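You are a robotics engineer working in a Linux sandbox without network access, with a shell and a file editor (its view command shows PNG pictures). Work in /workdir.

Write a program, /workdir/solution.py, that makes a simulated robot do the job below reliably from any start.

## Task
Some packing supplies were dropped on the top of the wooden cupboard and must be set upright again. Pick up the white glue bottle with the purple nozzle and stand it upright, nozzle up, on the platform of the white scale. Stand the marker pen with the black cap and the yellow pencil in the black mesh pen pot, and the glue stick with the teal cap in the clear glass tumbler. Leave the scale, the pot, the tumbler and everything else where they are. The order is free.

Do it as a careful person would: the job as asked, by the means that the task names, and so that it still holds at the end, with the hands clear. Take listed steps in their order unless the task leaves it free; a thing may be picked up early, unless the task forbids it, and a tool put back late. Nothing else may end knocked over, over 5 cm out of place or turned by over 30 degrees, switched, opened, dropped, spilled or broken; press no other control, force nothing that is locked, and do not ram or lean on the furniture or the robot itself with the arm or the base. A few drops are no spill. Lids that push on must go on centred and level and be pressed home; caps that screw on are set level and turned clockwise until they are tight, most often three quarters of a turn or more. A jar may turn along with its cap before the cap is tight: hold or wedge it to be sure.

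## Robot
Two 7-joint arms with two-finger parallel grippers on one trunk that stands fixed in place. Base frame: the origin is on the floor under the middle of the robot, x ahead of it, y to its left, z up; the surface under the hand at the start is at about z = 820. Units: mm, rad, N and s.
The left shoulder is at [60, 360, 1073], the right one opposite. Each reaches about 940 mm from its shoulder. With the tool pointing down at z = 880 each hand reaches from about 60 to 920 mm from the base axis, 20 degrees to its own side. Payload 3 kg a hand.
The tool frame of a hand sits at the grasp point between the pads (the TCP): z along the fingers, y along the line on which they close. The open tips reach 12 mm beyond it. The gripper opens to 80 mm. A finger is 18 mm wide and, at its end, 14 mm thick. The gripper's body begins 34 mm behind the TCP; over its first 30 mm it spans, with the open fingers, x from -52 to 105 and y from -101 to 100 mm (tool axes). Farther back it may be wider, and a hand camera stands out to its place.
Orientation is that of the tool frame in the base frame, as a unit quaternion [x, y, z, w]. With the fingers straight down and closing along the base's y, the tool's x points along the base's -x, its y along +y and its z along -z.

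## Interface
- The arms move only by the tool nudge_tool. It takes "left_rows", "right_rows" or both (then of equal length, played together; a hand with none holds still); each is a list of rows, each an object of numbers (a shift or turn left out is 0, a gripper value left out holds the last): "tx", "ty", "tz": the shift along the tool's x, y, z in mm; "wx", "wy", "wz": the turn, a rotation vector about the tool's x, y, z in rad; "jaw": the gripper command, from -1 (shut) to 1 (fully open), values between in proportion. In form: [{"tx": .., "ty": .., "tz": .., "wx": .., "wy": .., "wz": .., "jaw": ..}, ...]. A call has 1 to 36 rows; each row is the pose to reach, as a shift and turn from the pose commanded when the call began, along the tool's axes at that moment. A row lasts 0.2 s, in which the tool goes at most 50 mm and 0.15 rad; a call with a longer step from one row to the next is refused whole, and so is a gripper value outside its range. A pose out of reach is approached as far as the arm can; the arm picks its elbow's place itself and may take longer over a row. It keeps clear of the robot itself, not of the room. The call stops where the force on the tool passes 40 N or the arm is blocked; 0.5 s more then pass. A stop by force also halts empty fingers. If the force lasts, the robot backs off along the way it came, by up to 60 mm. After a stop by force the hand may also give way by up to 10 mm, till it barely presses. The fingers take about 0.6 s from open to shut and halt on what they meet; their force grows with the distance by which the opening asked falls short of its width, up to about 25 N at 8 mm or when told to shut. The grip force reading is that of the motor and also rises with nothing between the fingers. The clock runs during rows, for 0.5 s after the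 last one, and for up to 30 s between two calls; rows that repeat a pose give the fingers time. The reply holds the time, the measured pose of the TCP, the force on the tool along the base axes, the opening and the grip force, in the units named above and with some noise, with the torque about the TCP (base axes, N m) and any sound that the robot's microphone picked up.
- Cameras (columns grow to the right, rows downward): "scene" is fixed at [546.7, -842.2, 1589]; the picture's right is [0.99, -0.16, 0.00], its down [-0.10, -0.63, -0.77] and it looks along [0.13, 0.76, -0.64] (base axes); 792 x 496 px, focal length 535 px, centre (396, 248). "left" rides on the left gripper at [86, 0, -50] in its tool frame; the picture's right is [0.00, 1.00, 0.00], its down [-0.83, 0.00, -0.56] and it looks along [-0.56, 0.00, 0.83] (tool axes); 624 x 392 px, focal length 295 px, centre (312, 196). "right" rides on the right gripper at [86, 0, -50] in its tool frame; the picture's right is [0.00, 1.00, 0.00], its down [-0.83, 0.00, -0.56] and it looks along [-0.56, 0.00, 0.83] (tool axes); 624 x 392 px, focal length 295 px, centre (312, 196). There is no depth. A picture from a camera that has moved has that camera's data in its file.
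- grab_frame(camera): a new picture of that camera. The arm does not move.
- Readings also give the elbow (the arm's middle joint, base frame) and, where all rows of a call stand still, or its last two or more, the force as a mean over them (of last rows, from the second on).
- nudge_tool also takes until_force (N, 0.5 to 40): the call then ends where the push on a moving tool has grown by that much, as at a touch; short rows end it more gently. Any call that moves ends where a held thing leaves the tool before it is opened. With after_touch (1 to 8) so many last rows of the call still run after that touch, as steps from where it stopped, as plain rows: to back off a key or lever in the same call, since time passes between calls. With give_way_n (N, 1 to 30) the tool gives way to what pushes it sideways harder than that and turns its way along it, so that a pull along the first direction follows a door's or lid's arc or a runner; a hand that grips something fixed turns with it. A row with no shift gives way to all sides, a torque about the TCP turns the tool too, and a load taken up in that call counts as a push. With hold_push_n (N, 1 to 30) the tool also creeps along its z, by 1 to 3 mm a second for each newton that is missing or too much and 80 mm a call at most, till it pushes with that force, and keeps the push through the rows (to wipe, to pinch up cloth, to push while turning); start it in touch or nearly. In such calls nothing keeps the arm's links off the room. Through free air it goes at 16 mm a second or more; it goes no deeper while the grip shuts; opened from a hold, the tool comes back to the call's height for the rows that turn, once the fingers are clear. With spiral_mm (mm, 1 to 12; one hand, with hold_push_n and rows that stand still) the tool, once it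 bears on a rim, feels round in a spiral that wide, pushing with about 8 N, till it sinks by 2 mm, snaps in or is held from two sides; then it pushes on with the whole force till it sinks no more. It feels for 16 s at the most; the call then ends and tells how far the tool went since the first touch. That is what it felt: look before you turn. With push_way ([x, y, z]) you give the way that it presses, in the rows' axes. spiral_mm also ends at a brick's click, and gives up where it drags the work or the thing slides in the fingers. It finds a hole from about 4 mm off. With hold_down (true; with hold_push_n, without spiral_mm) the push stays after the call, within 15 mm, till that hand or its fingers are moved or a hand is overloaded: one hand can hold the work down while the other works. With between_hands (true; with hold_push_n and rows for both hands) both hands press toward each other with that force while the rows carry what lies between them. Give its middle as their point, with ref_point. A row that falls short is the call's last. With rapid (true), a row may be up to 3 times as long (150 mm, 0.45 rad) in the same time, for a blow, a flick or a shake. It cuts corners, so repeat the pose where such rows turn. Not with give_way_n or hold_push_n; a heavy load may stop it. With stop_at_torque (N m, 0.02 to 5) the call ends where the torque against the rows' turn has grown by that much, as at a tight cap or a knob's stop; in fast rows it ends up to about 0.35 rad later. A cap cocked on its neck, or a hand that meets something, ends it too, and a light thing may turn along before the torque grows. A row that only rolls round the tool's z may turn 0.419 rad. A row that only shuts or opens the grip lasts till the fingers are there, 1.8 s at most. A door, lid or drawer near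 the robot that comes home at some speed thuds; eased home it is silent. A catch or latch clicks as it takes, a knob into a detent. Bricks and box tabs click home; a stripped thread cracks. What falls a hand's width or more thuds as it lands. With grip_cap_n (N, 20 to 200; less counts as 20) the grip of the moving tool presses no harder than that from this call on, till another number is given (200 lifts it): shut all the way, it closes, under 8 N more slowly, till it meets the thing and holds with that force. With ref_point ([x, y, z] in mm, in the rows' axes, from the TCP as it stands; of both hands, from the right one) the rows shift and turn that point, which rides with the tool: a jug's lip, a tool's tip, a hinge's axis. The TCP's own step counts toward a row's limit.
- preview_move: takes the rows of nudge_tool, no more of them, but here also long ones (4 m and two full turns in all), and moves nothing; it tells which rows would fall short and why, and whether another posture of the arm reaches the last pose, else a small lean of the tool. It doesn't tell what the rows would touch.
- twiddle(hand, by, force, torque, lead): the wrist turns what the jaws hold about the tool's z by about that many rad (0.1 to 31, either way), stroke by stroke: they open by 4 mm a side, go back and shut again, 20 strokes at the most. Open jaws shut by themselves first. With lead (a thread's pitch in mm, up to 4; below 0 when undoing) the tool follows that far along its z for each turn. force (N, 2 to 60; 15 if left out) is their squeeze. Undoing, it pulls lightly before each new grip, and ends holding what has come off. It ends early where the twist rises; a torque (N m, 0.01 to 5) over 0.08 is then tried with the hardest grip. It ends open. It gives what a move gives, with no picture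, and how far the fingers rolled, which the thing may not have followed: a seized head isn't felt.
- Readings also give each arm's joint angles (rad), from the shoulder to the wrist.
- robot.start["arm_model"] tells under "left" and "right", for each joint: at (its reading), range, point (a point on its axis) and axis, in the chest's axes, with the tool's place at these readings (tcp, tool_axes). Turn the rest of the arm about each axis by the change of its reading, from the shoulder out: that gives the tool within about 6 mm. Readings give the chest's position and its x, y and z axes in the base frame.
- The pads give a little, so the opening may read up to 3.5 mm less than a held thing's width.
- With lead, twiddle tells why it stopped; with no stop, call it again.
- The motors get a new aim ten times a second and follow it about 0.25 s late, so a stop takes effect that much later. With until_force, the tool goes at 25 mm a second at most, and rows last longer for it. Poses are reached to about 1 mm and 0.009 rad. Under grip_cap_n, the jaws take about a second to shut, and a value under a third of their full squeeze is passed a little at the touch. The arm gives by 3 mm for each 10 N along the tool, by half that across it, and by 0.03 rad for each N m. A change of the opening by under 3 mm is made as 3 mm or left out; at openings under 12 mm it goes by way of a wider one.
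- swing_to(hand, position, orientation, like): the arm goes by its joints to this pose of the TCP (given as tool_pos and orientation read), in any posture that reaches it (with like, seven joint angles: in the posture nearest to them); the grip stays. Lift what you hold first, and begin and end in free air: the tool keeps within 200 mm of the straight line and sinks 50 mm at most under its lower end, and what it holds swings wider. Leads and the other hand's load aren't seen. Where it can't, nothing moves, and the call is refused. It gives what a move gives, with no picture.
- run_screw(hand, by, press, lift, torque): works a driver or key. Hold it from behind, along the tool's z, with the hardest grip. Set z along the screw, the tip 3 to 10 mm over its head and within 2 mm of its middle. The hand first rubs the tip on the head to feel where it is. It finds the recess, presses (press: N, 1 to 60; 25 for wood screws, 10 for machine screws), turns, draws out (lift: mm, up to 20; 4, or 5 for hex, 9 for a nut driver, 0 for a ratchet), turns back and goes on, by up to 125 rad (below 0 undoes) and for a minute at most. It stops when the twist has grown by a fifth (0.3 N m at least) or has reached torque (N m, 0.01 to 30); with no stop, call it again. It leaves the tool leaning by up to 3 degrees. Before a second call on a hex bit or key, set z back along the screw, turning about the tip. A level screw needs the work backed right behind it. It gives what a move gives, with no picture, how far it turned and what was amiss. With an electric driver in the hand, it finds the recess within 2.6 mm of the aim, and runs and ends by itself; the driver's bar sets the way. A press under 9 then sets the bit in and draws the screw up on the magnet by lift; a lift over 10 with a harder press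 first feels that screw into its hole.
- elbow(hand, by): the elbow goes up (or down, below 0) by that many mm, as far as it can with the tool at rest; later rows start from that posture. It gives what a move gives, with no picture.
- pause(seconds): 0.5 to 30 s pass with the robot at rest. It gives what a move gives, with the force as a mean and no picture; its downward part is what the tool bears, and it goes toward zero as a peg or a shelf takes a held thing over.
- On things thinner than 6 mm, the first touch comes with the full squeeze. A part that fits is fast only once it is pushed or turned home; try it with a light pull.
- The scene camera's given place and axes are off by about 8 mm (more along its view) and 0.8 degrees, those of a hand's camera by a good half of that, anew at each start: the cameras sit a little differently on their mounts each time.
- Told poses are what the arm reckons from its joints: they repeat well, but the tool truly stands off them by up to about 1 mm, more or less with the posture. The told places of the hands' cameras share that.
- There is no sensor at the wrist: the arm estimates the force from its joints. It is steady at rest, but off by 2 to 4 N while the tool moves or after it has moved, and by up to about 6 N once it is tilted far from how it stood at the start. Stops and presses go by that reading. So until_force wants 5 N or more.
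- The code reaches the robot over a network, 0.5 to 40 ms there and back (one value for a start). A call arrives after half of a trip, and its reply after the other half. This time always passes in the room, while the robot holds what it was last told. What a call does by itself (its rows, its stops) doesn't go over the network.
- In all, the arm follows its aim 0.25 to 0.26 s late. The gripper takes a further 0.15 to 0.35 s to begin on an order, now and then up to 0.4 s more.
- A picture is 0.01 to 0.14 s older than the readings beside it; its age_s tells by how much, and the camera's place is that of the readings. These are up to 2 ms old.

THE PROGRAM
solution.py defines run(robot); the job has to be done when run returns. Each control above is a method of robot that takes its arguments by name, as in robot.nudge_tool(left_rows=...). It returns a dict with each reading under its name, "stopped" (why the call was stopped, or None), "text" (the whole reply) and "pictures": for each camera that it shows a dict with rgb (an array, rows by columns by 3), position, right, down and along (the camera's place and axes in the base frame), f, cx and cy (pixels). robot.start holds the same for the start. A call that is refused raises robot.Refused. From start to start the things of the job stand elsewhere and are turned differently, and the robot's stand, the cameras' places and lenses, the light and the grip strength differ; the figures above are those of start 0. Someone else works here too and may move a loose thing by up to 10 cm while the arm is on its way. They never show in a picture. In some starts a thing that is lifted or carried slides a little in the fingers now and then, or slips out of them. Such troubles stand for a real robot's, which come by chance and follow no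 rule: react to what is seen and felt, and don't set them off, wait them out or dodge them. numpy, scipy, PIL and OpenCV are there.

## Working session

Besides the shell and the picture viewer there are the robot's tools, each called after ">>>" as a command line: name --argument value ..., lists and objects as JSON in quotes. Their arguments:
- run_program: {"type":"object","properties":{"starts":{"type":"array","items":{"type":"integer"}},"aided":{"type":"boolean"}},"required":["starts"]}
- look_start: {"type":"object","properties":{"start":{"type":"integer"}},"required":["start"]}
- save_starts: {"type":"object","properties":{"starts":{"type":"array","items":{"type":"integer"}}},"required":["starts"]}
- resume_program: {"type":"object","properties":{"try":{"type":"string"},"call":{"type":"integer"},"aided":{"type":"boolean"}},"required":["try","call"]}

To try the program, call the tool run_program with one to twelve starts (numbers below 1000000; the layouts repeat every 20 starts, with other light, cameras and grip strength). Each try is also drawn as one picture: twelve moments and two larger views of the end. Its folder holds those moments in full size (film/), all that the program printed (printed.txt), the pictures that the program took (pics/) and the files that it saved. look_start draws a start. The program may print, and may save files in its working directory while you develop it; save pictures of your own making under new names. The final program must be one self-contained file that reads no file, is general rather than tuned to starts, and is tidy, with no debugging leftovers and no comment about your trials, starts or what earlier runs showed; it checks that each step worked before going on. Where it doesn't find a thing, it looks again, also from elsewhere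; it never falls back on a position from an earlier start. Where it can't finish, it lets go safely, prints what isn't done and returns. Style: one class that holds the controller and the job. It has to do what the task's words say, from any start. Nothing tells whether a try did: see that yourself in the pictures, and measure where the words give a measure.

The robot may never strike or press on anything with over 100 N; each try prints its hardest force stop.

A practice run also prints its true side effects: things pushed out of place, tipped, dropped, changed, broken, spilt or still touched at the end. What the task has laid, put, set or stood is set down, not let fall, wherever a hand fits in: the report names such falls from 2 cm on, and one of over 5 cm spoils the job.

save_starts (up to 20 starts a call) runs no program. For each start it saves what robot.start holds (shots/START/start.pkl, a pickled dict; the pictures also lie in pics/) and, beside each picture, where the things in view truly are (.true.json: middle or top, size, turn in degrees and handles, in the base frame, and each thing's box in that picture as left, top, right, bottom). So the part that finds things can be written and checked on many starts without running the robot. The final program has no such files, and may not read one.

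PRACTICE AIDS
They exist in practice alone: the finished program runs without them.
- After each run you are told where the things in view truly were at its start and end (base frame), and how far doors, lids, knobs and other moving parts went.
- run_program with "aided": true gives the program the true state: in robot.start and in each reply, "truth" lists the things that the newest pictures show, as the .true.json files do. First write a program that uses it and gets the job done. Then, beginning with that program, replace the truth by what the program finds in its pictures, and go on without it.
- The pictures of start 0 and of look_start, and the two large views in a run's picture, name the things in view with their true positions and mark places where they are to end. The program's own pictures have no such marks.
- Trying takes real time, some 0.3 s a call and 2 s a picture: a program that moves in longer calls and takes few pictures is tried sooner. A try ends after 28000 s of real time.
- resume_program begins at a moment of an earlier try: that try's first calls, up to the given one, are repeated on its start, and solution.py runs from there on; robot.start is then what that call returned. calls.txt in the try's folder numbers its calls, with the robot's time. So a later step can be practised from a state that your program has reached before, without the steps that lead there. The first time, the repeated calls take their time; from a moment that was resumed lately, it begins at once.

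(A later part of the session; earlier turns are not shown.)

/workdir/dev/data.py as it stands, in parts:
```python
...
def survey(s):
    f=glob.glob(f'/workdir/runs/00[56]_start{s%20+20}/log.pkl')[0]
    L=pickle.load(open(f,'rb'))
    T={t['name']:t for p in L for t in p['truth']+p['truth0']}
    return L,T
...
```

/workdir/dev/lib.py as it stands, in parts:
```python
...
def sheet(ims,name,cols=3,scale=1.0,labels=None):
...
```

```bash
cd /workdir; ls; ls dev; cat dev/p1_vision.py
```

```text
dev
pics
runs
shots
solution.py
start0
view
__pycache__
cache_0.pkl
cache_1.pkl
cache_10.pkl
cache_11.pkl
cache_12.pkl
cache_13.pkl
cache_14.pkl
cache_15.pkl
cache_16.pkl
cache_17.pkl
cache_18.pkl
cache_19.pkl
cache_2.pkl
cache_3.pkl
cache_4.pkl
cache_5.pkl
cache_6.pkl
cache_7.pkl
cache_8.pkl
cache_9.pkl
cal.py
col.py
common.py
data.py
lib.py
m2.py
meas.py
p1_vision.py
t1.py
vis.py
import heapq
import math
from types import SimpleNamespace as Record

import cv2
import numpy as np
from scipy import ndimage
from scipy.spatial.transform import Rotation

HANDS = ("left", "right")
UP = np.array([0.0, 0.0, 1.0])
WHITE, BLACK, PURPLE, TEAL, YELLOW, WOOD, PLAIN, LIGHT, RED, BLUE = range(10)
WOOD_TINT = np.array([0.29, -0.32])
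ROOM_X, ROOM_Y = (440, 1160), (-920, 1000)

# Outlines from foot to head: place along the axis, half width, half thickness, colour from there on.
OUTLINES = {
    "glue stick": [(-48.5, 12, 12, WHITE), (10, 12, 12, TEAL), (48.5, 12, 12, TEAL)],
    "glue bottle": [(-87.5, 30, 18, WHITE), (-83, 33, 21, WHITE), (8, 33, 21, WHITE), (41, 11.5, 11.5, WHITE),
                    (47, 11.5, 11.5, PURPLE), (47.5, 14, 14, PURPLE), (62, 14, 14, PURPLE),
                    (64, 6.5, 6.5, PURPLE), (87.5, 3, 3, PURPLE)],
    "marker": [(-67.5, 8, 8, BLACK), (-60, 8.7, 8.7, WHITE), (19, 9, 9, BLACK), (67.5, 9, 9, BLACK)],
    "pencil": [(-86, 0.6, 0.6, PLAIN), (-67, 3.8, 3.8, YELLOW), (63, 3.8, 3.8, PLAIN), (86, 3.5, 3.5, PLAIN)],
}
CUPS = {"pen pot": Record(radius=38.5, wall=2.0, height=97.0, floor=3.0),
        "tumbler": Record(radius=38.7, wall=1.5, height=92.0, floor=8.0)}
SCALE = Record(half=np.array([110.0, 85.0]), height=18.0, pan_shift=18.0, pan_half=70.0)


# ---------------------------------------------------------------- geometry

def unit(v):
    v = np.asarray(v, float)
    return v / (np.linalg.norm(v, axis=-1, keepdims=True) + 1e-12)


def length(v):
    return np.linalg.norm(v, axis=-1)


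def turn(rotvec):
    return Rotation.from_rotvec(rotvec).as_matrix()


def heading(azimuth, tilt=90.0):
    """Unit vectors that lean from the vertical by tilt toward azimuth (degrees)."""
    a, t = np.broadcast_arrays(np.radians(azimuth), np.radians(tilt))
    return np.stack([np.sin(t) * np.cos(a), np.sin(t) * np.sin(a), np.cos(t)], -1)


def frame(place, z, x):
    """4x4 poses at place whose z axis is z and whose x axis is as near to x as can be."""
    place, z, x = np.broadcast_arrays(place, unit(z), x)
    x = unit(x - z * (x * z).sum(-1, keepdims=True))
    pose = np.zeros(z.shape[:-1] + (4, 4))
    pose[..., :3, :], pose[..., 3, 3] = np.stack([x, np.cross(z, x), z, place], -1), 1
    return pose


def shifted(pose, shift):
    pose = pose + np.zeros(np.shape(shift)[:-1] + (4, 4))
    pose[..., :3, 3] += shift
    return pose


def moved(pose, points):
    return points @ np.swapaxes(pose[..., :3, :3], -1, -2) + pose[..., None, :3, 3]


def tilt_of(axis):
    return np.degrees(np.arccos(np.clip(axis[..., 2], -1, 1)))


def combinations(*choices):
    return [a.ravel() for a in np.meshgrid(*choices, indexing="ij")]


def ramp(value, low, high):
    return np.clip((value - low) / (high - low), 0, 1)


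def make_shape(outline):
    """A surface mesh, rings by angles, of a thing with this outline."""
    rows = np.array(outline, float)
    rings = [rows[0] * (1, 0.3, 0.3, 1), rows[0] * (1, 0.9, 0.9, 1)]
    for a, b in zip(rows, rows[1:]):
        count = math.ceil((b[0] - a[0]) / 6)
        rings += [np.r_[a[:3] + (b[:3] - a[:3]) * k / count, a[3]] for k in range(count)]
    rings = np.array(rings + [rows[-1], rows[-1] * (1, 0.9, 0.9, 1), rows[-1] * (1, 0.3, 0.3, 1)])
    angle = np.linspace(0, 2 * np.pi, 32, endpoint=False)
    points = np.stack(np.broadcast_arrays(rings[:, 1:2] * np.cos(angle), rings[:, 2:3] * np.sin(angle), rings[:, :1]), -1)
    along = unit(np.diff(points, axis=0))
    along = np.concatenate([along[:1], along[1:] + along[:-1], along[-1:]])
    normals = unit(np.cross(np.roll(points, -1, 1) - np.roll(points, 1, 1), along))
    return Record(rows=rows, points=points, normals=normals, colours=rings[:, 3].astype(int),
                  half=rows[-1, 0], round=np.allclose(rows[:, 1], rows[:, 2]))


SHAPES = {name: make_shape(outline) for name, outline in OUTLINES.items()}


def half_width(shape, along, side=1):
    return np.interp(along, shape.rows[:, 0], shape.rows[:, side])


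def lowest(shape, pose):
    """Height of the lowest point of a shape at these poses."""
    up, rows = pose[..., 2, None, :], shape.rows
    return (up[..., 3] + up[..., 2] * rows[:, 0] - np.hypot(up[..., 0] * rows[:, 1], up[..., 1] * rows[:, 2])).min(-1)


def resting(shape, pose, z):
    return shifted(pose, (z - lowest(shape, pose))[..., None] * UP)


# ---------------------------------------------------------------- pictures

def make_view(picture, hand):
    axes = Rotation.from_matrix(np.stack([picture["right"], picture["down"], picture["along"]], 1)).as_matrix()
    view = Record(hand=hand, f=picture["f"], mid=np.array([picture["cx"], picture["cy"]]) - 0.5,
                  told=(np.array(picture["position"], float), axes),
                  clear=np.ones(picture["rgb"].shape[:2], np.uint8),
                  log=np.log(cv2.GaussianBlur(picture["rgb"].astype(np.float32), (0, 0), 0.6) + 8))
    correct(view, np.zeros(6))
    return view


def correct(view, error):
    place, axes = view.told
    view.place, view.axes = place + axes @ error[:3], axes @ turn(error[3:])


def project(view, points):
    local = (points - view.place) @ view.axes
    return view.mid + view.f * local[..., :2] / np.maximum(local[..., 2:], 1e-3)


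def rays(view, pixels):
    return np.concatenate([(pixels - view.mid) / view.f, np.ones(pixels.shape[:-1] + (1,))], -1) @ view.axes.T


def on_level(view, pixels, z):
    way = rays(view, pixels)
    return view.place + way * ((z - view.place[2]) / np.minimum(way[..., 2], -1e-6))[..., None]


def read(image, pixels, how=cv2.INTER_LINEAR):
    return cv2.remap(image, np.clip(pixels, -9, 9999).astype(np.float32), None, how)


def shown(view, pixels):
    return read(view.clear, pixels, cv2.INTER_NEAREST) > 0


def outline_mask(view, solids, grow=0):
    """The pixels that these convex solids, each given by points, cover in a view."""
    mask = np.zeros(view.clear.shape, np.uint8)
    for points in solids:
        points = points[(points - view.place) @ view.axes[:, 2] > 10]
        if len(points) > 2:
            cv2.fillConvexPoly(mask, cv2.convexHull(np.rint(project(view, points)).astype(np.int32)), 1)
    return cv2.dilate(mask, np.ones((2 * grow + 1,) * 2, np.uint8)) > 0


def level_grid(z, step, x=ROOM_X, y=ROOM_Y):
    gx, gy = np.meshgrid(np.arange(*x, step), np.arange(*y, step), indexing="ij")
    return np.stack([gx, gy, np.full(gx.shape, z)], -1)


def tint(log):
    return log[..., [0, 2]] - log[..., [1]]


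def colour_cast(views, z):
    """A camera's colour cast, from how it shows the wood."""
    grid = level_grid(z, 8, (650, 950), (-500, 500))
    tints = np.concatenate([tint(read(v.log, project(v, grid))[shown(v, project(v, grid))]) for v in views])
    return np.median(tints[tints[:, 0] - tints[:, 1] > 0.3], 0) - WOOD_TINT


def nearby_mean(value, weight):
    """At each pixel the weighted mean of value nearby, from farther off where there is no weight nearby."""
    small = [cv2.resize(a, None, fx=0.25, fy=0.25, interpolation=cv2.INTER_AREA) for a in (value * weight, weight)]
    total, mass = 1e-6 * value.mean(), 1e-6
    for blur, share in ((2.5, 1), (8, 0.05), (30, 0.002)):
        total = total + share * cv2.GaussianBlur(small[0], (0, 0), blur)
        mass = mass + share * cv2.GaussianBlur(small[1], (0, 0), blur)
    return cv2.resize(total / mass, value.shape[::-1])


def classify(view, cast):
    """Gives a view its tones: how well each pixel fits each colour class, then its light and its tint."""
    light, (red, blue) = view.log[..., 1], np.moveaxis(tint(view.log) - cast.astype(np.float32), -1, 0)
    wood = ramp(np.hypot(red - 0.27, blue + 0.3), 0.3, 0.12)
    grey = ramp(np.hypot(red + 0.01, blue), 0.3, 0.12)
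    over = light - nearby_mean(light, wood * view.clear)
    view.tones = np.stack([
        grey * ramp(over, -0.05, 0.3), grey * ramp(over, 0.1, -0.25),
        ramp(blue, 0.12, 0.35) * ramp(red, 0, 0.12), ramp(red, -0.17, -0.4) * ramp(np.abs(blue), 0.25, 0.12),
        ramp(blue + 0.5 * red, -0.3, -0.6) * ramp(red, -0.15, -0.02), wood, np.zeros_like(wood), light, red, blue], -1)


# ---------------------------------------------------------------- camera calibration

def summit(before, peak, after):
    return 0.5 * (before - after) / np.minimum(before - 2 * peak + after, -1e-9)


def match_top(views, z, reach, step=1.25, half=13):
    """Pairs of pixels in two views that show the same spot of the top."""
    grid, maps = level_grid(z, step), []
    for view in views:
        at = project(view, grid)
        light = read(view.log.mean(2), at, cv2.INTER_CUBIC)
        valid = shown(view, at) & (length(grid[..., :2] - view.place[:2]) < 1.3 * (view.place[2] - z))
        valid = cv2.erode(valid.astype(np.uint8), np.ones((2 * half + 9,) * 2, np.uint8), borderValue=0)
        maps.append((cv2.GaussianBlur(light, (0, 0), 0.8) - cv2.GaussianBlur(light, (0, 0), 4), valid))
    which, pixels, wide = [], [], half + reach
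    for i, (grain, valid) in enumerate(maps):
        spots = cv2.goodFeaturesToTrack(grain, 70, 1e-4, 18, mask=valid, blockSize=half)
        for c, r in [] if spots is None else spots[:, 0].astype(int):
            if min(r, c, grain.shape[0] - r - 1, grain.shape[1] - c - 1) < wide:
                continue
            patch = grain[r - half:r + half + 1, c - half:c + half + 1]
            for j, (other, there) in enumerate(maps):
                if j == i or not there[r, c]:
                    continue
                window = other[r - wide:r + wide + 1, c - wide:c + wide + 1]
                fit = cv2.matchTemplate(window, patch, cv2.TM_CCOEFF_NORMED)
                _, best, _, (u, v) = cv2.minMaxLoc(fit)
                if best > 0.7 and 0 < u < 2 * reach and 0 < v < 2 * reach:
                    shift = np.array([v + summit(*fit[v - 1:v + 2, u]), u + summit(*fit[v, u - 1:u + 2]), reach]) - reach
                    which.append((i, j))
                    pixels.append((project(views[i], grid[r, c]), project(views[j], grid[r, c] + step * shift)))
    return np.array(which, int).reshape(-1, 2), np.array(pixels).reshape(-1, 2, 2)


def calibrate(views, z):
    """How each camera sits on its mount and how high the top is, found by making the views agree."""
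    spread = np.r_[([4.0] * 3 + [0.008] * 3) * 2, ([0.6] * 3 + [0.002] * 3) * len(views), 10.0]
    mix = np.zeros((len(views), 7, len(spread)))
    mix[:, 6, -1] = 1
    for i, view in enumerate(views):
        for start in (6 * HANDS.index(view.hand), 12 + 6 * i):
            mix[i, :6, start:start + 6] = np.eye(6)
    state, probes = np.zeros(len(spread)), np.diag([0.1] * 3 + [1e-4] * 3 + [0.1])

    def land(errors):
        spots = np.zeros(which.shape + (2,))
        for i, (view, error) in enumerate(zip(views, errors)):
            correct(view, error[:6])
            spots[which == i] = on_level(view, pixels[which == i], z + error[6])[:, :2]
        return spots

    for reach, scales in ((14, (6, 4, 3, 2, 1.5, 1, 1)), (4, (1.5, 1, 0.8, 0.8))):
        which, pixels = match_top(views, z + state[-1], reach)
        for scale in scales:
            spots = land(mix @ state)
            slopes = np.stack([(land(mix @ state + d) - spots) / d.sum() for d in probes], -1) @ mix[which]
            gap = spots[:, 0] - spots[:, 1]
            weight = 1 / (1 + (gap ** 2).sum(1) / scale ** 2)
            lhs = ((slopes[:, 0] - slopes[:, 1]) * weight[:, None, None]).reshape(-1, len(spread)) * spread
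            rhs = lhs.T @ (gap * weight[:, None]).ravel() + state / spread
            state = state - spread * np.linalg.solve(lhs.T @ lhs + np.eye(len(spread)), rhs)
        land(mix @ state)
    return dict(zip(HANDS, state[:12].reshape(2, 6))), z + state[-1]


# ---------------------------------------------------------------- finding things

def level_map(views, images, grid):
    """The mean of one image per view over a level grid; near views count more."""
    total, mass = 0, 1e-3
    for view, image in zip(views, images):
        at = project(view, grid)
        weight = (shown(view, at) * np.minimum(300 / length(grid - view.place), 1) ** 3).astype(np.float32)
        total, mass = total + read(image, at).reshape(weight.shape + (-1,)) * weight[..., None], mass + weight
    return total / (mass[..., None] + 0.02)


def slid(image, cells):
    """The image as read that many cells (rows, columns) farther on."""
    return cv2.warpAffine(image, np.float32([[1, 0, cells[1]], [0, 1, cells[0]]]), image.shape[1::-1],
                          flags=cv2.INTER_LINEAR | cv2.WARP_INVERSE_MAP)


def peaks(score, count, apart):
    score, found = score.copy(), []
    for _ in range(count):
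        r, c = np.unravel_index(score.argmax(), score.shape)
        found.append((r, c))
        score[max(r - apart, 0):r + apart + 1, max(c - apart, 0):c + apart + 1] = -9
    return found


def search(shape, views, z, x, y, step=3.0):
    """The likeliest poses of a shape that lies, leans or stands on the top, by its colours."""
    colours = [c for c in np.unique(shape.colours) if c != PLAIN]
    images, levels = [np.ascontiguousarray(v.tones[..., colours]) for v in views], {}
    grid = level_grid(z, step, x, y)

    def tone(colour, point):
        height = round((point[2] - z) / 12) * 12 if point[2] - z > 25 else round((point[2] - z) / 4) * 4
        if height not in levels:
            levels[height] = cv2.split(level_map(views, images, grid + height * UP))
        return slid(levels[height][colours.index(colour)], point[:2] / step)

    along = np.linspace(4 - shape.half, shape.half - 4, 12)
    colour = shape.rows[np.searchsorted(shape.rows[:, 0], along) - 1, 3].astype(int)
    aims = [(0, 0)] + [(a, t) for t in (15, 30, 45, 65) for a in range(0, 360, 20)]
    aims += [(a, 90) for a in range(0, 360, 5)] + [(0, 180)]
    poses = [resting(shape, frame(np.zeros(3), heading(a, t), heading(a + 90)), z) for a, t in aims]
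    best, which = np.full(grid.shape[:2], -9.0), np.zeros(grid.shape[:2], int)
    for k, pose in enumerate(poses):
        score = 1.0
        for c in colours:
            contrast = 0
            for s in along[colour == c]:
                point, side = pose[:3, 3] + s * pose[:3, 2], (half_width(shape, s) + 7) * pose[:3, 0]
                contrast = contrast + tone(c, point) - 0.4 * (tone(c, point + side) + tone(c, point - side))
            score = score * np.maximum(contrast / (colour == c).sum(), 0.02)
        which[score > best] = k
        best = np.maximum(best, score)
    return [shifted(poses[which[r, c]], grid[r, c] * (1, 1, 0)) for r, c in peaks(best, 5, 4)]


def edge_points(shape, pose, view):
    """Points of a shape's contour and colour borders in a view, their outward ways, the colours in and outside."""
    points, normals = shape.points, shape.normals
    facing = (normals * unit((view.place - pose[:3, 3]) @ pose[:3, :3] - points)).sum(-1)
    colours = np.broadcast_to(shape.colours[:, None], facing.shape)
    found = []
    for axis in (0, 1):
        after = np.roll(facing, -1, axis)
        cut = facing * after < 0
        cut[-1] &= axis == 1
        share = (facing[cut] / (facing[cut] - after[cut]))[:, None]
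        spot, way = (a[cut] + share * (np.roll(a, -1, axis)[cut] - a[cut]) for a in (points, normals))
        found.append((spot, way, colours[cut], np.full(len(spot), PLAIN)))
    for ring in np.flatnonzero(np.diff(shape.colours)) + 1:
        spot = points[ring][facing[ring] > 0.3]
        found.append((spot, np.tile(UP, (len(spot), 1)), np.full(len(spot), shape.colours[ring - 1]),
                      np.full(len(spot), shape.colours[ring])))
    spot, way, inside, outside = (np.concatenate(part) for part in zip(*found))
    return moved(pose, spot), way @ pose[:3, :3].T, inside, outside


def find_edges(shape, pose, view, reach):
    """For each edge point in a view: how far off (mm) the picture has that edge, how clearly, and how clearly here."""
    spot, way, inside, outside = edge_points(shape, pose, view)
    at, sight = project(view, spot), unit(spot - view.place)
    keep = shown(view, at[None])[0] & (length(np.cross(way, sight)) > 0.3)
    if keep.sum() < 4:
        return None
    spot, way, inside, outside, at, sight = (a[keep] for a in (spot, way, inside, outside, at, sight))
    way = unit(way - sight * (way * sight).sum(1, keepdims=True))
    across = project(view, spot + way) - at
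    zoom = length(across)
    wide = int(np.clip(reach * np.median(zoom), 2, 40))
    steps = np.arange(-wide - 3, wide + 4)
    line = at[:, None] + steps[:, None] * unit(across)[:, None]
    tones, there, each = read(view.tones, line), shown(view, line), np.arange(len(spot))
    step = (tones[:, :-6] + tones[:, 1:-5] + tones[:, 2:-4] - tones[:, 4:-2] - tones[:, 5:-1] - tones[:, 6:]) / 3
    plain = np.tanh(length(step[..., LIGHT:] / (0.5, 0.35, 0.35)))
    classed = (step[each, :, inside] - step[each, :, outside]) / np.where(outside == PLAIN, 1, 2)[:, None]
    clarity = (0.6 * classed + 0.4 * plain) * there[:, :-6] * there[:, 6:]
    k = (clarity * (1 - 0.3 * (steps[3:-3] / wide) ** 2))[:, 1:-1].argmax(1) + 1
    off = k - wide + np.clip(summit(clarity[each, k - 1], clarity[each, k], clarity[each, k + 1]), -0.5, 0.5)
    here = clarity[:, wide - 1:wide + 2].max(1)
    return spot, way, off / zoom, np.maximum(clarity[each, k], 0), zoom, here, inside


def fit(shape, pose, views, freedom, reaches=(9, 7, 5, 4, 3, 3)):
    """Fits a shape's edges to the views. Each row of freedom is a likely error: a shift and a turn about its middle.

    Gives the pose, how well it fits (0 to 1) and how many edge points were in view."""
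    state, pose = np.zeros(len(freedom)), pose.copy()
    for reach in reaches:
        edges = [e for e in (find_edges(shape, pose, view, reach) for view in views) if e]
        if not edges:
            return pose, 0.0, 0
        spot, way, off, clarity, zoom, here, colour = (np.concatenate(part) for part in zip(*edges))
        slope = np.hstack([way, np.cross(spot - pose[:3, 3], way)]) @ freedom.T
        change = np.zeros(len(freedom))
        for scale in (reach, reach / 2, reach / 3):
            weight = (clarity * np.minimum(zoom, 1.5) / (1 + ((off - slope @ change) / scale) ** 2)) ** 2
            lhs = slope.T @ (slope * weight[:, None]) + np.eye(len(freedom))
            change = np.linalg.solve(lhs, slope.T @ (off * weight) - state)
        state, twist = state + change, change @ freedom
        pose[:3, 3] += twist[:3]
        pose[:3, :3] = turn(twist[3:]) @ pose[:3, :3]
    each = [np.average(here[colour == c], weights=zoom[colour == c]) for c in np.unique(colour) if c != PLAIN]
    return pose, float(np.sqrt(max(min(each), 0) * max(each))) if each else 0.0, len(spot)


def loose(shift=10.0, angle=0.2):
    return np.diag([shift] * 3 + [angle] * 3)


def settle(shape, pose, views, z):
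    """Fits a shape that may lie or stand flat at height z, or be in any other pose."""
    pose, quality, count = fit(shape, pose, views, loose())
    tilt = tilt_of(pose[:3, 2])
    if min(tilt, abs(tilt - 90), 180 - tilt) < 7 and abs(lowest(shape, pose) - z) < 7:
        lying = 45 < tilt < 135
        axis = pose[:3, 2] * ((1, 1, 0) if lying else UP)
        flat = frame(pose[:3, 3], axis, np.cross(UP, axis) if lying else pose[:3, 0] + 1e-6)
        again = fit(shape, resting(shape, flat, z), views, loose()[[0, 1, 5]], (4, 3, 3))
        if again[1] > quality - 0.06:
            return again
    return pose, quality, count


def rim_scores(views, cup, z, x, y, step=1.25):
    """Over a grid of middles: how much of the thin dark ring of a cup's rim shows there."""
    grid = level_grid(z + cup.height - 0.7, step, (x[0] - 50, x[1] + 50), (y[0] - 50, y[1] + 50))
    ways = heading(np.arange(0, 180, 22.5))[:, :2]
    total, mass = np.zeros((len(ways),) + grid.shape[:2], np.float32), np.zeros(grid.shape[:2], np.float32)
    for view in views:
        at = project(view, grid)
        weight = cv2.erode(shown(view, at).astype(np.uint8), np.ones((9, 9), np.uint8))
        weight = (weight * np.minimum(300 / length(grid - view.place), 1) ** 3).astype(np.float32)
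        light = read(view.log[..., 1], at, cv2.INTER_CUBIC)
        for ridge, way in zip(total, ways * (2 + cup.wall) / step):
            ridge += weight * np.clip((np.minimum(slid(light, way), slid(light, -way)) - light) / 0.2, 0, 1)
        mass += weight
    total, score = total / (mass + 0.02), 0
    for k, way in enumerate(heading(np.arange(0, 360, 7.5))[:, :2] / step):
        ridge = total[round(k / 3) % len(ways)]
        score = score + slid(ridge, way * cup.radius) - slid(ridge, way * (cup.radius + 8))
    return grid, score / 48


def find_cups(views, z, x, y):
    """The places of the pen pot (a rim over a dark floor) and of the tumbler (a rim over none), with their scores."""
    found = {}
    for name, cup in CUPS.items():
        grid, score = rim_scores(views, cup, z, x, y)
        dark = level_map(views, [v.tones[..., BLACK].copy() for v in views], grid * (1, 1, 0) + (z + 3) * UP)
        dark = ramp(cv2.blur(dark[..., 0], (37, 37)), 0.15, 0.4)
        r, c = peaks(score * (0.1 + dark if name == "pen pot" else 1 - dark), 1, 1)[0]
        found[name] = Record(place=np.r_[grid[r, c, :2], z], score=score[r, c], dark=dark[r, c])
    return found
```

```bash
cd /workdir; cat dev/lib.py; cat dev/data.py; cat dev/t1.py; cat dev/common.py; cat solution.py
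```

```text
import numpy as np, pickle, math
from scipy.spatial.transform import Rotation as Rot
def unit(v):
    v=np.asarray(v,float); return v/np.linalg.norm(v,axis=-1,keepdims=True)
def rv(v): return Rot.from_rotvec(v).as_matrix()
DOWN=np.diag([-1.,1,-1])
def orient(yaw=0,tilt=0,tdir=0):
    """tool down, spun by yaw about base z, then leaned so the fingers point toward azimuth tdir (deg)"""
    y,t,d=np.radians([yaw,tilt,tdir])
    return rv(t*np.array([np.sin(d),-np.cos(d),0]))@rv([0,0,y])@DOWN
def frame(z,x):
    z=unit(z); x=np.asarray(x,float); x=unit(x-z*(x@z)); return np.stack([x,np.cross(z,x),z],1)
class Kin:
    def __init__(s,m,chest):
        s.at=np.array(m['at']); s.lo,s.hi=np.array(m['range']).T
        s.pt=np.array(m['point'])+chest; s.ax=unit(m['axis']); s.tcp=np.array(m['tcp'])+chest
        s.R=Rot.from_matrix(np.array(m['tool_axes']).T).as_matrix()
        s.K=np.array([np.cross(np.eye(3),a) for a in s.ax]); s.K2=s.K@s.K
    def fk(s,q):
        q=np.atleast_2d(q); n=len(q); d=q-s.at
        R=np.tile(np.eye(3),(n,1,1)); t=np.zeros((n,3)); P=np.empty((n,7,3)); A=np.empty((n,7,3))
        for j in range(7):
            P[:,j]=R@s.pt[j]+t; A[:,j]=R@s.ax[j]
            R=R@(np.eye(3)+np.sin(d[:,j])[:,None,None]*s.K[j]+(1-np.cos(d[:,j]))[:,None,None]*s.K2[j])
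            t=P[:,j]-R@s.pt[j]
        return R@s.tcp+t,R@s.R,P,A
class Bot:
    def __init__(s,robot):
        s.r=robot; s.st=dict(robot.start); s.log=[]
        s.kin={h:Kin(robot.start['arm_model'][h],np.array(robot.start['chest position'])) for h in('left','right')}
    def pose(s,h): return np.array(s.st[h+'_tool_pos']),Rot.from_quat(s.st[h+'_orientation']).as_matrix()
    def q(s,h): return np.array(s.st[h+'_joint angles'])
    def call(s,name,**k):
        r=getattr(s.r,name)(**k); s.st.update({a:b for a,b in r.items() if a!='pictures'})
        if r.get('stopped'): print('STOP',r['stopped'])
        for l in r['text'].split('\n'):
            if 'short' in l or 'sound' in l or 'heard' in l: print(l)
        return r
    def rows(s,h,p,R,via=None,step=45,astep=.14,n=None):
        p0,R0=s.pose(h); d=R0.T@(np.asarray(p,float)-p0)
        Rs=[np.eye(3)]+([R0.T@via] if via is not None else [])+[R0.T@R]
        ws=[Rot.from_matrix(a.T@b).as_rotvec() for a,b in zip(Rs,Rs[1:])]; L=[np.linalg.norm(w)+1e-9 for w in ws]
        need=max(1,math.ceil(np.linalg.norm(d)/step),math.ceil(sum(L)/astep))
        if n is None: return need
        out=[]
        for i in range(1,n+1):
            a=sum(L)*i/n; k=0
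            if a>L[0]+1e-9: a-=L[0]; k=1
            w=Rot.from_matrix(Rs[k]@rv(ws[k]*a/L[k])).as_rotvec()
            out.append(dict(zip(('tx','ty','tz','wx','wy','wz'),map(float,[*(d*i/n),*w]))))
        return out
    def move(s,jaw=None,opts={},**T):
        n=max(s.rows(h,*t) for h,t in T.items())
        k={h+'_rows':s.rows(h,*t,n=n) for h,t in T.items()}
        if jaw is not None:
            for v in k.values():
                for r in v: r['jaw']=jaw
        return s.call('nudge_tool',**k,**opts)
    def snap(s,c,**extra):
        r=s.r.grab_frame(camera=c); p=r['pictures'][c]
        p=dict(p,cam=c,st={k:v for k,v in s.st.items() if k not in('pictures','text','truth','arm_model')},truth=r.get('truth'),**extra); s.log.append(p); return p
    def save(s,name='log.pkl'): pickle.dump(s.log,open(name,'wb'))
def proj(p,X):
    d=np.asarray(X,float)-p['position']; z=d@p['along']
    return np.stack([p['cx']+p['f']*(d@p['right'])/z,p['cy']+p['f']*(d@p['down'])/z],-1)
def logR(R):
    return Rot.from_matrix(R).as_rotvec()
def ik(k,p,R,q0,its=60,rest=None):
    p=np.atleast_2d(p); R=np.asarray(R).reshape(-1,3,3); q=np.broadcast_to(q0,(len(p),7)).copy()
    for i in range(its):
        t,Q,P,A=k.fk(q)
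        e=np.concatenate([(p-t)/300,logR(R@Q.transpose(0,2,1))],1)
        J=np.concatenate([np.cross(A,t[:,None]-P)/300,A],2).transpose(0,2,1)
        n=np.linalg.norm(e,axis=1,keepdims=True); e=e*np.minimum(1,.3/(n+1e-9))
        G=J@J.transpose(0,2,1)+1e-3*np.eye(6)
        dq=(J.transpose(0,2,1)@np.linalg.solve(G,e[...,None]))[...,0]
        q=np.clip(q+dq,k.lo+.05,k.hi-.05)
    return q,n[:,0]
def swing(b,h,p,R,q=None):
    if q is None:
        q,e=ik(b.kin[h],p,R,b.q(h)); q=q[0]
    t=b.st['t']; q0=b.q(h)
    r=b.call('swing_to',hand=h,position=[float(x) for x in p],orientation=[float(x) for x in Rot.from_matrix(R).as_quat()],like=[float(x) for x in q])
def sheet(ims,name,cols=3,scale=1.0,labels=None):
    import cv2
    ims=[cv2.resize(np.ascontiguousarray(i if i.ndim==3 else np.dstack([i]*3)).astype(np.uint8),None,fx=scale,fy=scale,interpolation=cv2.INTER_AREA if scale<1 else cv2.INTER_CUBIC) for i in ims]
    H=max(i.shape[0] for i in ims);W=max(i.shape[1] for i in ims); rows=-(-len(ims)//cols)
    o=np.zeros((rows*H,cols*W,3),np.uint8)
    for k,i in enumerate(ims):
        cv2.putText(i,str(labels[k] if labels else k),(3,16),0,.55,(255,255,0),2)
        o[k//cols*H:k//cols*H+i.shape[0],k%cols*W:k%cols*W+i.shape[1]]=i
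    cv2.imwrite('/workdir/view/'+name+'.png',o[...,::-1])
import pickle,glob,os,numpy as np,cv2
from scipy.spatial.transform import Rotation as Rot
NAMES={'glue stick':'glue stick','glue bottle':'craft glue bottle','marker':'marker pen','pencil':'pencil'}
def survey(s):
    f=glob.glob(f'/workdir/runs/00[56]_start{s%20+20}/log.pkl')[0]
    L=pickle.load(open(f,'rb'))
    T={t['name']:t for p in L for t in p['truth']+p['truth0']}
    return L,T
def views(s,M):
    L,T=survey(s); V=[M.make_view(p,p['cam']) for p in L]
    m,z,P=pickle.load(open(f'/workdir/dev/cache_{s}.pkl','rb'))
    for v,p,l in zip(V,P,L):
        v.place,v.axes=p; v.rgb=l['rgb']; v.st=l['st']
        for sg in (-1,1): cv2.fillConvexPoly(v.clear,np.int32([[312+sg*x,y] for x,y in ((85,270),(195,270),(330,380),(330,400),(85,400))]),0)
    for h in M.HANDS:
        mine=[v for v in V if v.hand==h]; c=M.colour_cast(mine,z)
        for v in mine: M.classify(v,c)
    return V,T,z,m
def true_pose(t):
    """centre, axis (toward cap/nozzle/eraser)"""
    c=np.array(t['centre'],float); y=np.radians(t['yaw']); k=np.radians(t['tilt']); n=t['name']
    if 'bottle' in n:
        a=np.array([-np.sin(y)*np.sin(k),np.cos(y)*np.sin(k),np.cos(k)])
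        if a[1]<0: a[:2]*=-1
    elif 'stick' in n: a=np.array([0,0,1.])
    else: a=np.array([np.cos(y),np.sin(y),0])*(-1 if n=='pencil' else 1)
    return c,a
import sys,time,p1_vision as M
from data import *
np.set_printoptions(precision=1,suppress=True,linewidth=220)
for s in map(int,sys.argv[2:]):
    V,T,z,m=views(s,M); V=V[:int(sys.argv[1])]; o=np.array(T['kitchen scale']['centre'])-[696,250,829]
    x,y=(536+o[0],990+o[0]),(-580+o[1],880+o[1]); line=f'{s:2d} '; t=time.time()
    for n,sh in M.SHAPES.items():
        R=sorted((M.settle(sh,p,V,z) for p in M.search(sh,V,z,x,y)),key=lambda r:-r[1]); p,q,k=R[0]
        c,a=true_pose(T[NAMES[n]]); far=[r[1] for r in R if np.linalg.norm(r[0][:3,3]-c)>40]
        line+=f"| {p[:3,3]-c} {np.degrees(np.arccos(np.clip(a@p[:3,2],-1,1))):.1f}d q{q:.2f}/{max(far+[0]):.2f} "
    t1=time.time()
    for n,c in M.find_cups(V,z,x,y).items(): line+=f"| {c.place[:2]-T[n]['centre'][:2]} {c.score:.2f} {c.dark:.1f}"
    print(line,f'{t1-t:.0f}+{time.time()-t1:.0f}s',flush=True)
import pickle, json, numpy as np, cv2, glob
def load(s):
    return pickle.load(open(f'/workdir/shots/{s}/start.pkl','rb'))
def truth(s):
    out={}
    for c in ('scene','left','right'):
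        for t in json.load(open(f'/workdir/shots/{s}/pics/000_{c}.true.json'))['things']:
            out.setdefault(t['name'],t)
    return out
import sys,time; sys.path.insert(0,'/workdir/dev')
from lib import *
def run(robot):
    b=Bot(robot)
    def look(l,r):
        b.move(left=l,right=r); b.snap('left'); b.snap('right')
    def both(x,y,z,yaw,tilt,td): look(([x,y,z],orient(yaw,tilt,td)),([x,-y,z],orient(-yaw,tilt,-td)))
    both(580,170,1130,0,0,0)
    both(570,250,1130,-45,0,0)
    both(570,400,1130,0,0,0)
    both(570,600,1130,-35,0,0)
    both(570,560,1150,0,30,0)
    both(570,200,1150,30,30,30)
    T={t['name']:t for p in b.log for t in p['truth']}
    dx,dy=np.array(T['kitchen scale']['centre'][:2])-[696,250]
    for h,s,ys in (('left',1,(140+dy,400+dy)),('right',-1,(-190+dy,-400+dy))):
        q=b.q(h); q[6]=-2.9; q[[0,2,4]]=0
        p=np.array([600,s*250,1170]);R=orient(180,20,0)
        swing(b,h,p,R,ik(b.kin[h],p,R,q)[0][0])
        R=orient(180,34,0)
        if h=='left': ys=(max(ys[0],60),ys[1])
        for y in ys:
            swing(b,h,np.array([790+dx/2,y,1130]),R); b.snap(h)
        swing(b,h,np.array([640,ys[1],1130]),orient(180,34,0)); b.snap(h)
        swing(b,h,np.array([560,s*420,1150]),orient(180,20,0))
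    for p in b.log: p['truth0']=robot.start['truth']
    b.save()
```

View /workdir/start0/pics/000_scene.png

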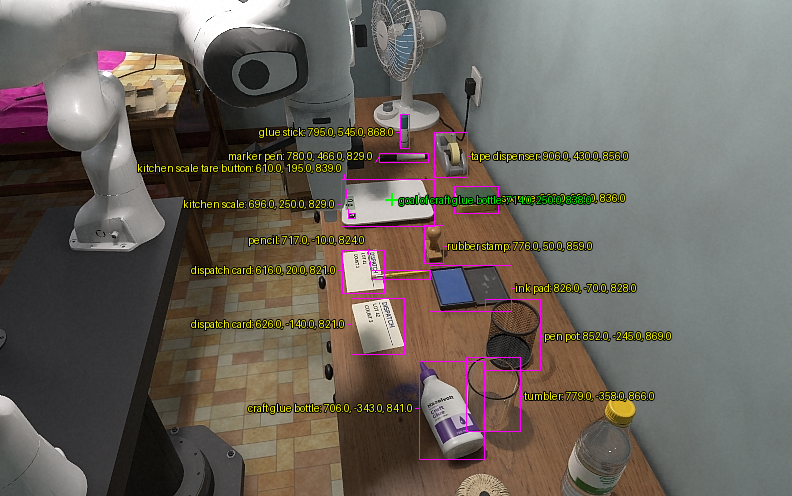

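```bash
cd /workdir/dev; python -c "
from data import *
import lib
L,T=survey(0)
lib.sheet([p['rgb'] for p in L[:12]],'a',3,0.8)
for n,t in T.items(): print(n,{k:v for k,v in t.items() if k not in('name','box')})
"
```

```text
craft glue bottle {'centre': [706.0, -343.0, 841.0], 'size': [66.0, 42.0, 175.0], 'yaw': 11.0, 'tilt': 90, 'foot_top_z': [818.0, 863.0]}
kitchen scale pan {'top': [714.0, 250.0, 838.0], 'size': [146.0, 140.0], 'yaw': -90.0}
glue stick {'centre': [795.0, 545.0, 868.0], 'size': [25.0, 24.0, 97.0], 'yaw': 78.0, 'tilt': 0, 'foot_top_z': [820.0, 917.0]}
tumbler {'centre': [779.0, -358.0, 866.0], 'size': [80.0, 78.0, 92.0], 'yaw': -104.0, 'tilt': 0, 'foot_top_z': [820.0, 912.0]}
pencil {'centre': [717.0, -10.0, 824.0], 'size': [172.0, 8.0, 8.0], 'yaw': 0.0, 'tilt': 1, 'foot_top_z': [820.0, 829.0]}
pen pot {'centre': [852.0, -245.0, 869.0], 'size': [80.0, 80.0, 98.0], 'yaw': 160.0, 'tilt': 0, 'foot_top_z': [820.0, 918.0]}
marker pen {'centre': [780.0, 466.0, 829.0], 'size': [135.0, 20.0, 18.0], 'yaw': 178.0, 'tilt': 0, 'foot_top_z': [820.0, 838.0]}
kitchen scale tare button {'centre': [610.0, 195.0, 839.0], 'handles': [[610.0, 195.0, 841.0]], 'moves': 'slides', 'axis': [0.0, 0.0, -1.0], 'now': -0.0, 'shut_open': [0.0, 2.0]}
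dispatch card {'centre': [616.0, 20.0, 821.0], 'size': [127.0, 76.0, 1.0], 'yaw': -90.0, 'tilt': 0, 'foot_top_z': [820.0, 821.0]}
kitchen scale {'centre': [696.0, 250.0, 829.0], 'size': [170.0, 220.0, 18.0], 'yaw': -90.0, 'tilt': 0, 'foot_top_z': [820.0, 838.0]}
rubber stamp {'centre': [776.0, 50.0, 859.0], 'size': [62.0, 32.0, 78.0], 'yaw': -90.0, 'tilt': 0, 'foot_top_z': [820.0, 898.0], 'handles': [[776.0, 50.0, 881.0]]}
ink pad {'centre': [826.0, -70.0, 828.0], 'size': [110.0, 144.0, 16.0], 'yaw': -90.0, 'tilt': 0, 'foot_top_z': [820.0, 836.0]}
lid {'centre': [876.0, -510.0, 1030.0], 'size': [32.0, 32.0, 13.0], 'yaw': 0.0, 'tilt': 0, 'foot_top_z': [1023.0, 1036.0]}
ball of twine {'centre': [719.0, -524.0, 855.0], 'size': [73.0, 73.0, 70.0], 'yaw': 0.0, 'tilt': 0, 'foot_top_z': [820.0, 890.0]}
water bottle {'centre': [876.0, -510.0, 926.0], 'size': [64.0, 64.0, 213.0], 'yaw': 0.0, 'tilt': 0, 'foot_top_z': [820.0, 1033.0]}
desk fan vanes {'centre': [801.0, 720.0, 1085.0], 'moves': 'turns', 'axis': [0.97, 0.26, 0.0], 'pivot': [826.0, 727.0, 1085.0], 'now': 0.0, 'shut_open': [0.0, 180.0]}
tape dispenser {'centre': [906.0, 430.0, 856.0], 'size': [150.0, 58.0, 72.0], 'yaw': -90.0, 'tilt': 0, 'foot_top_z': [820.0, 892.0]}
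desk fan speed dial {'centre': [773.0, 713.0, 867.0], 'handles': [[773.0, 713.0, 866.0]], 'moves': 'turns', 'axis': [0.0, 0.0, -1.0], 'pivot': [773.0, 713.0, 856.0], 'now': 0.0, 'shut_open': [0.0, 120.0]}
desk fan {'centre': [841.0, 731.0, 1019.0], 'size': [268.0, 220.0, 399.0], 'yaw': -75.0, 'tilt': 0, 'foot_top_z': [820.0, 1219.0], 'handles': [[836.0, 730.0, 957.0]]}
desk fan plug {'centre': [988.0, 540.0, 990.0], 'size': [36.0, 40.0, 43.0], 'yaw': -90.0, 'tilt': 90, 'foot_top_z': [970.0, 1010.0]}
sponge {'centre': [920.0, 220.0, 836.0], 'corners': [[965.0, 250.0, 823.0], [875.0, 250.0, 823.0], [875.0, 190.0, 823.0], [965.0, 190.0, 849.0]], 'top_z': 852.0}
desk fan cord {'centre': [957.0, 605.0, 851.0], 'corners': [[925.0, 754.0, 829.0], [925.0, 754.0, 829.0], [971.0, 531.0, 854.0], [975.0, 534.0, 897.0]], 'top_z': 960.0}
```

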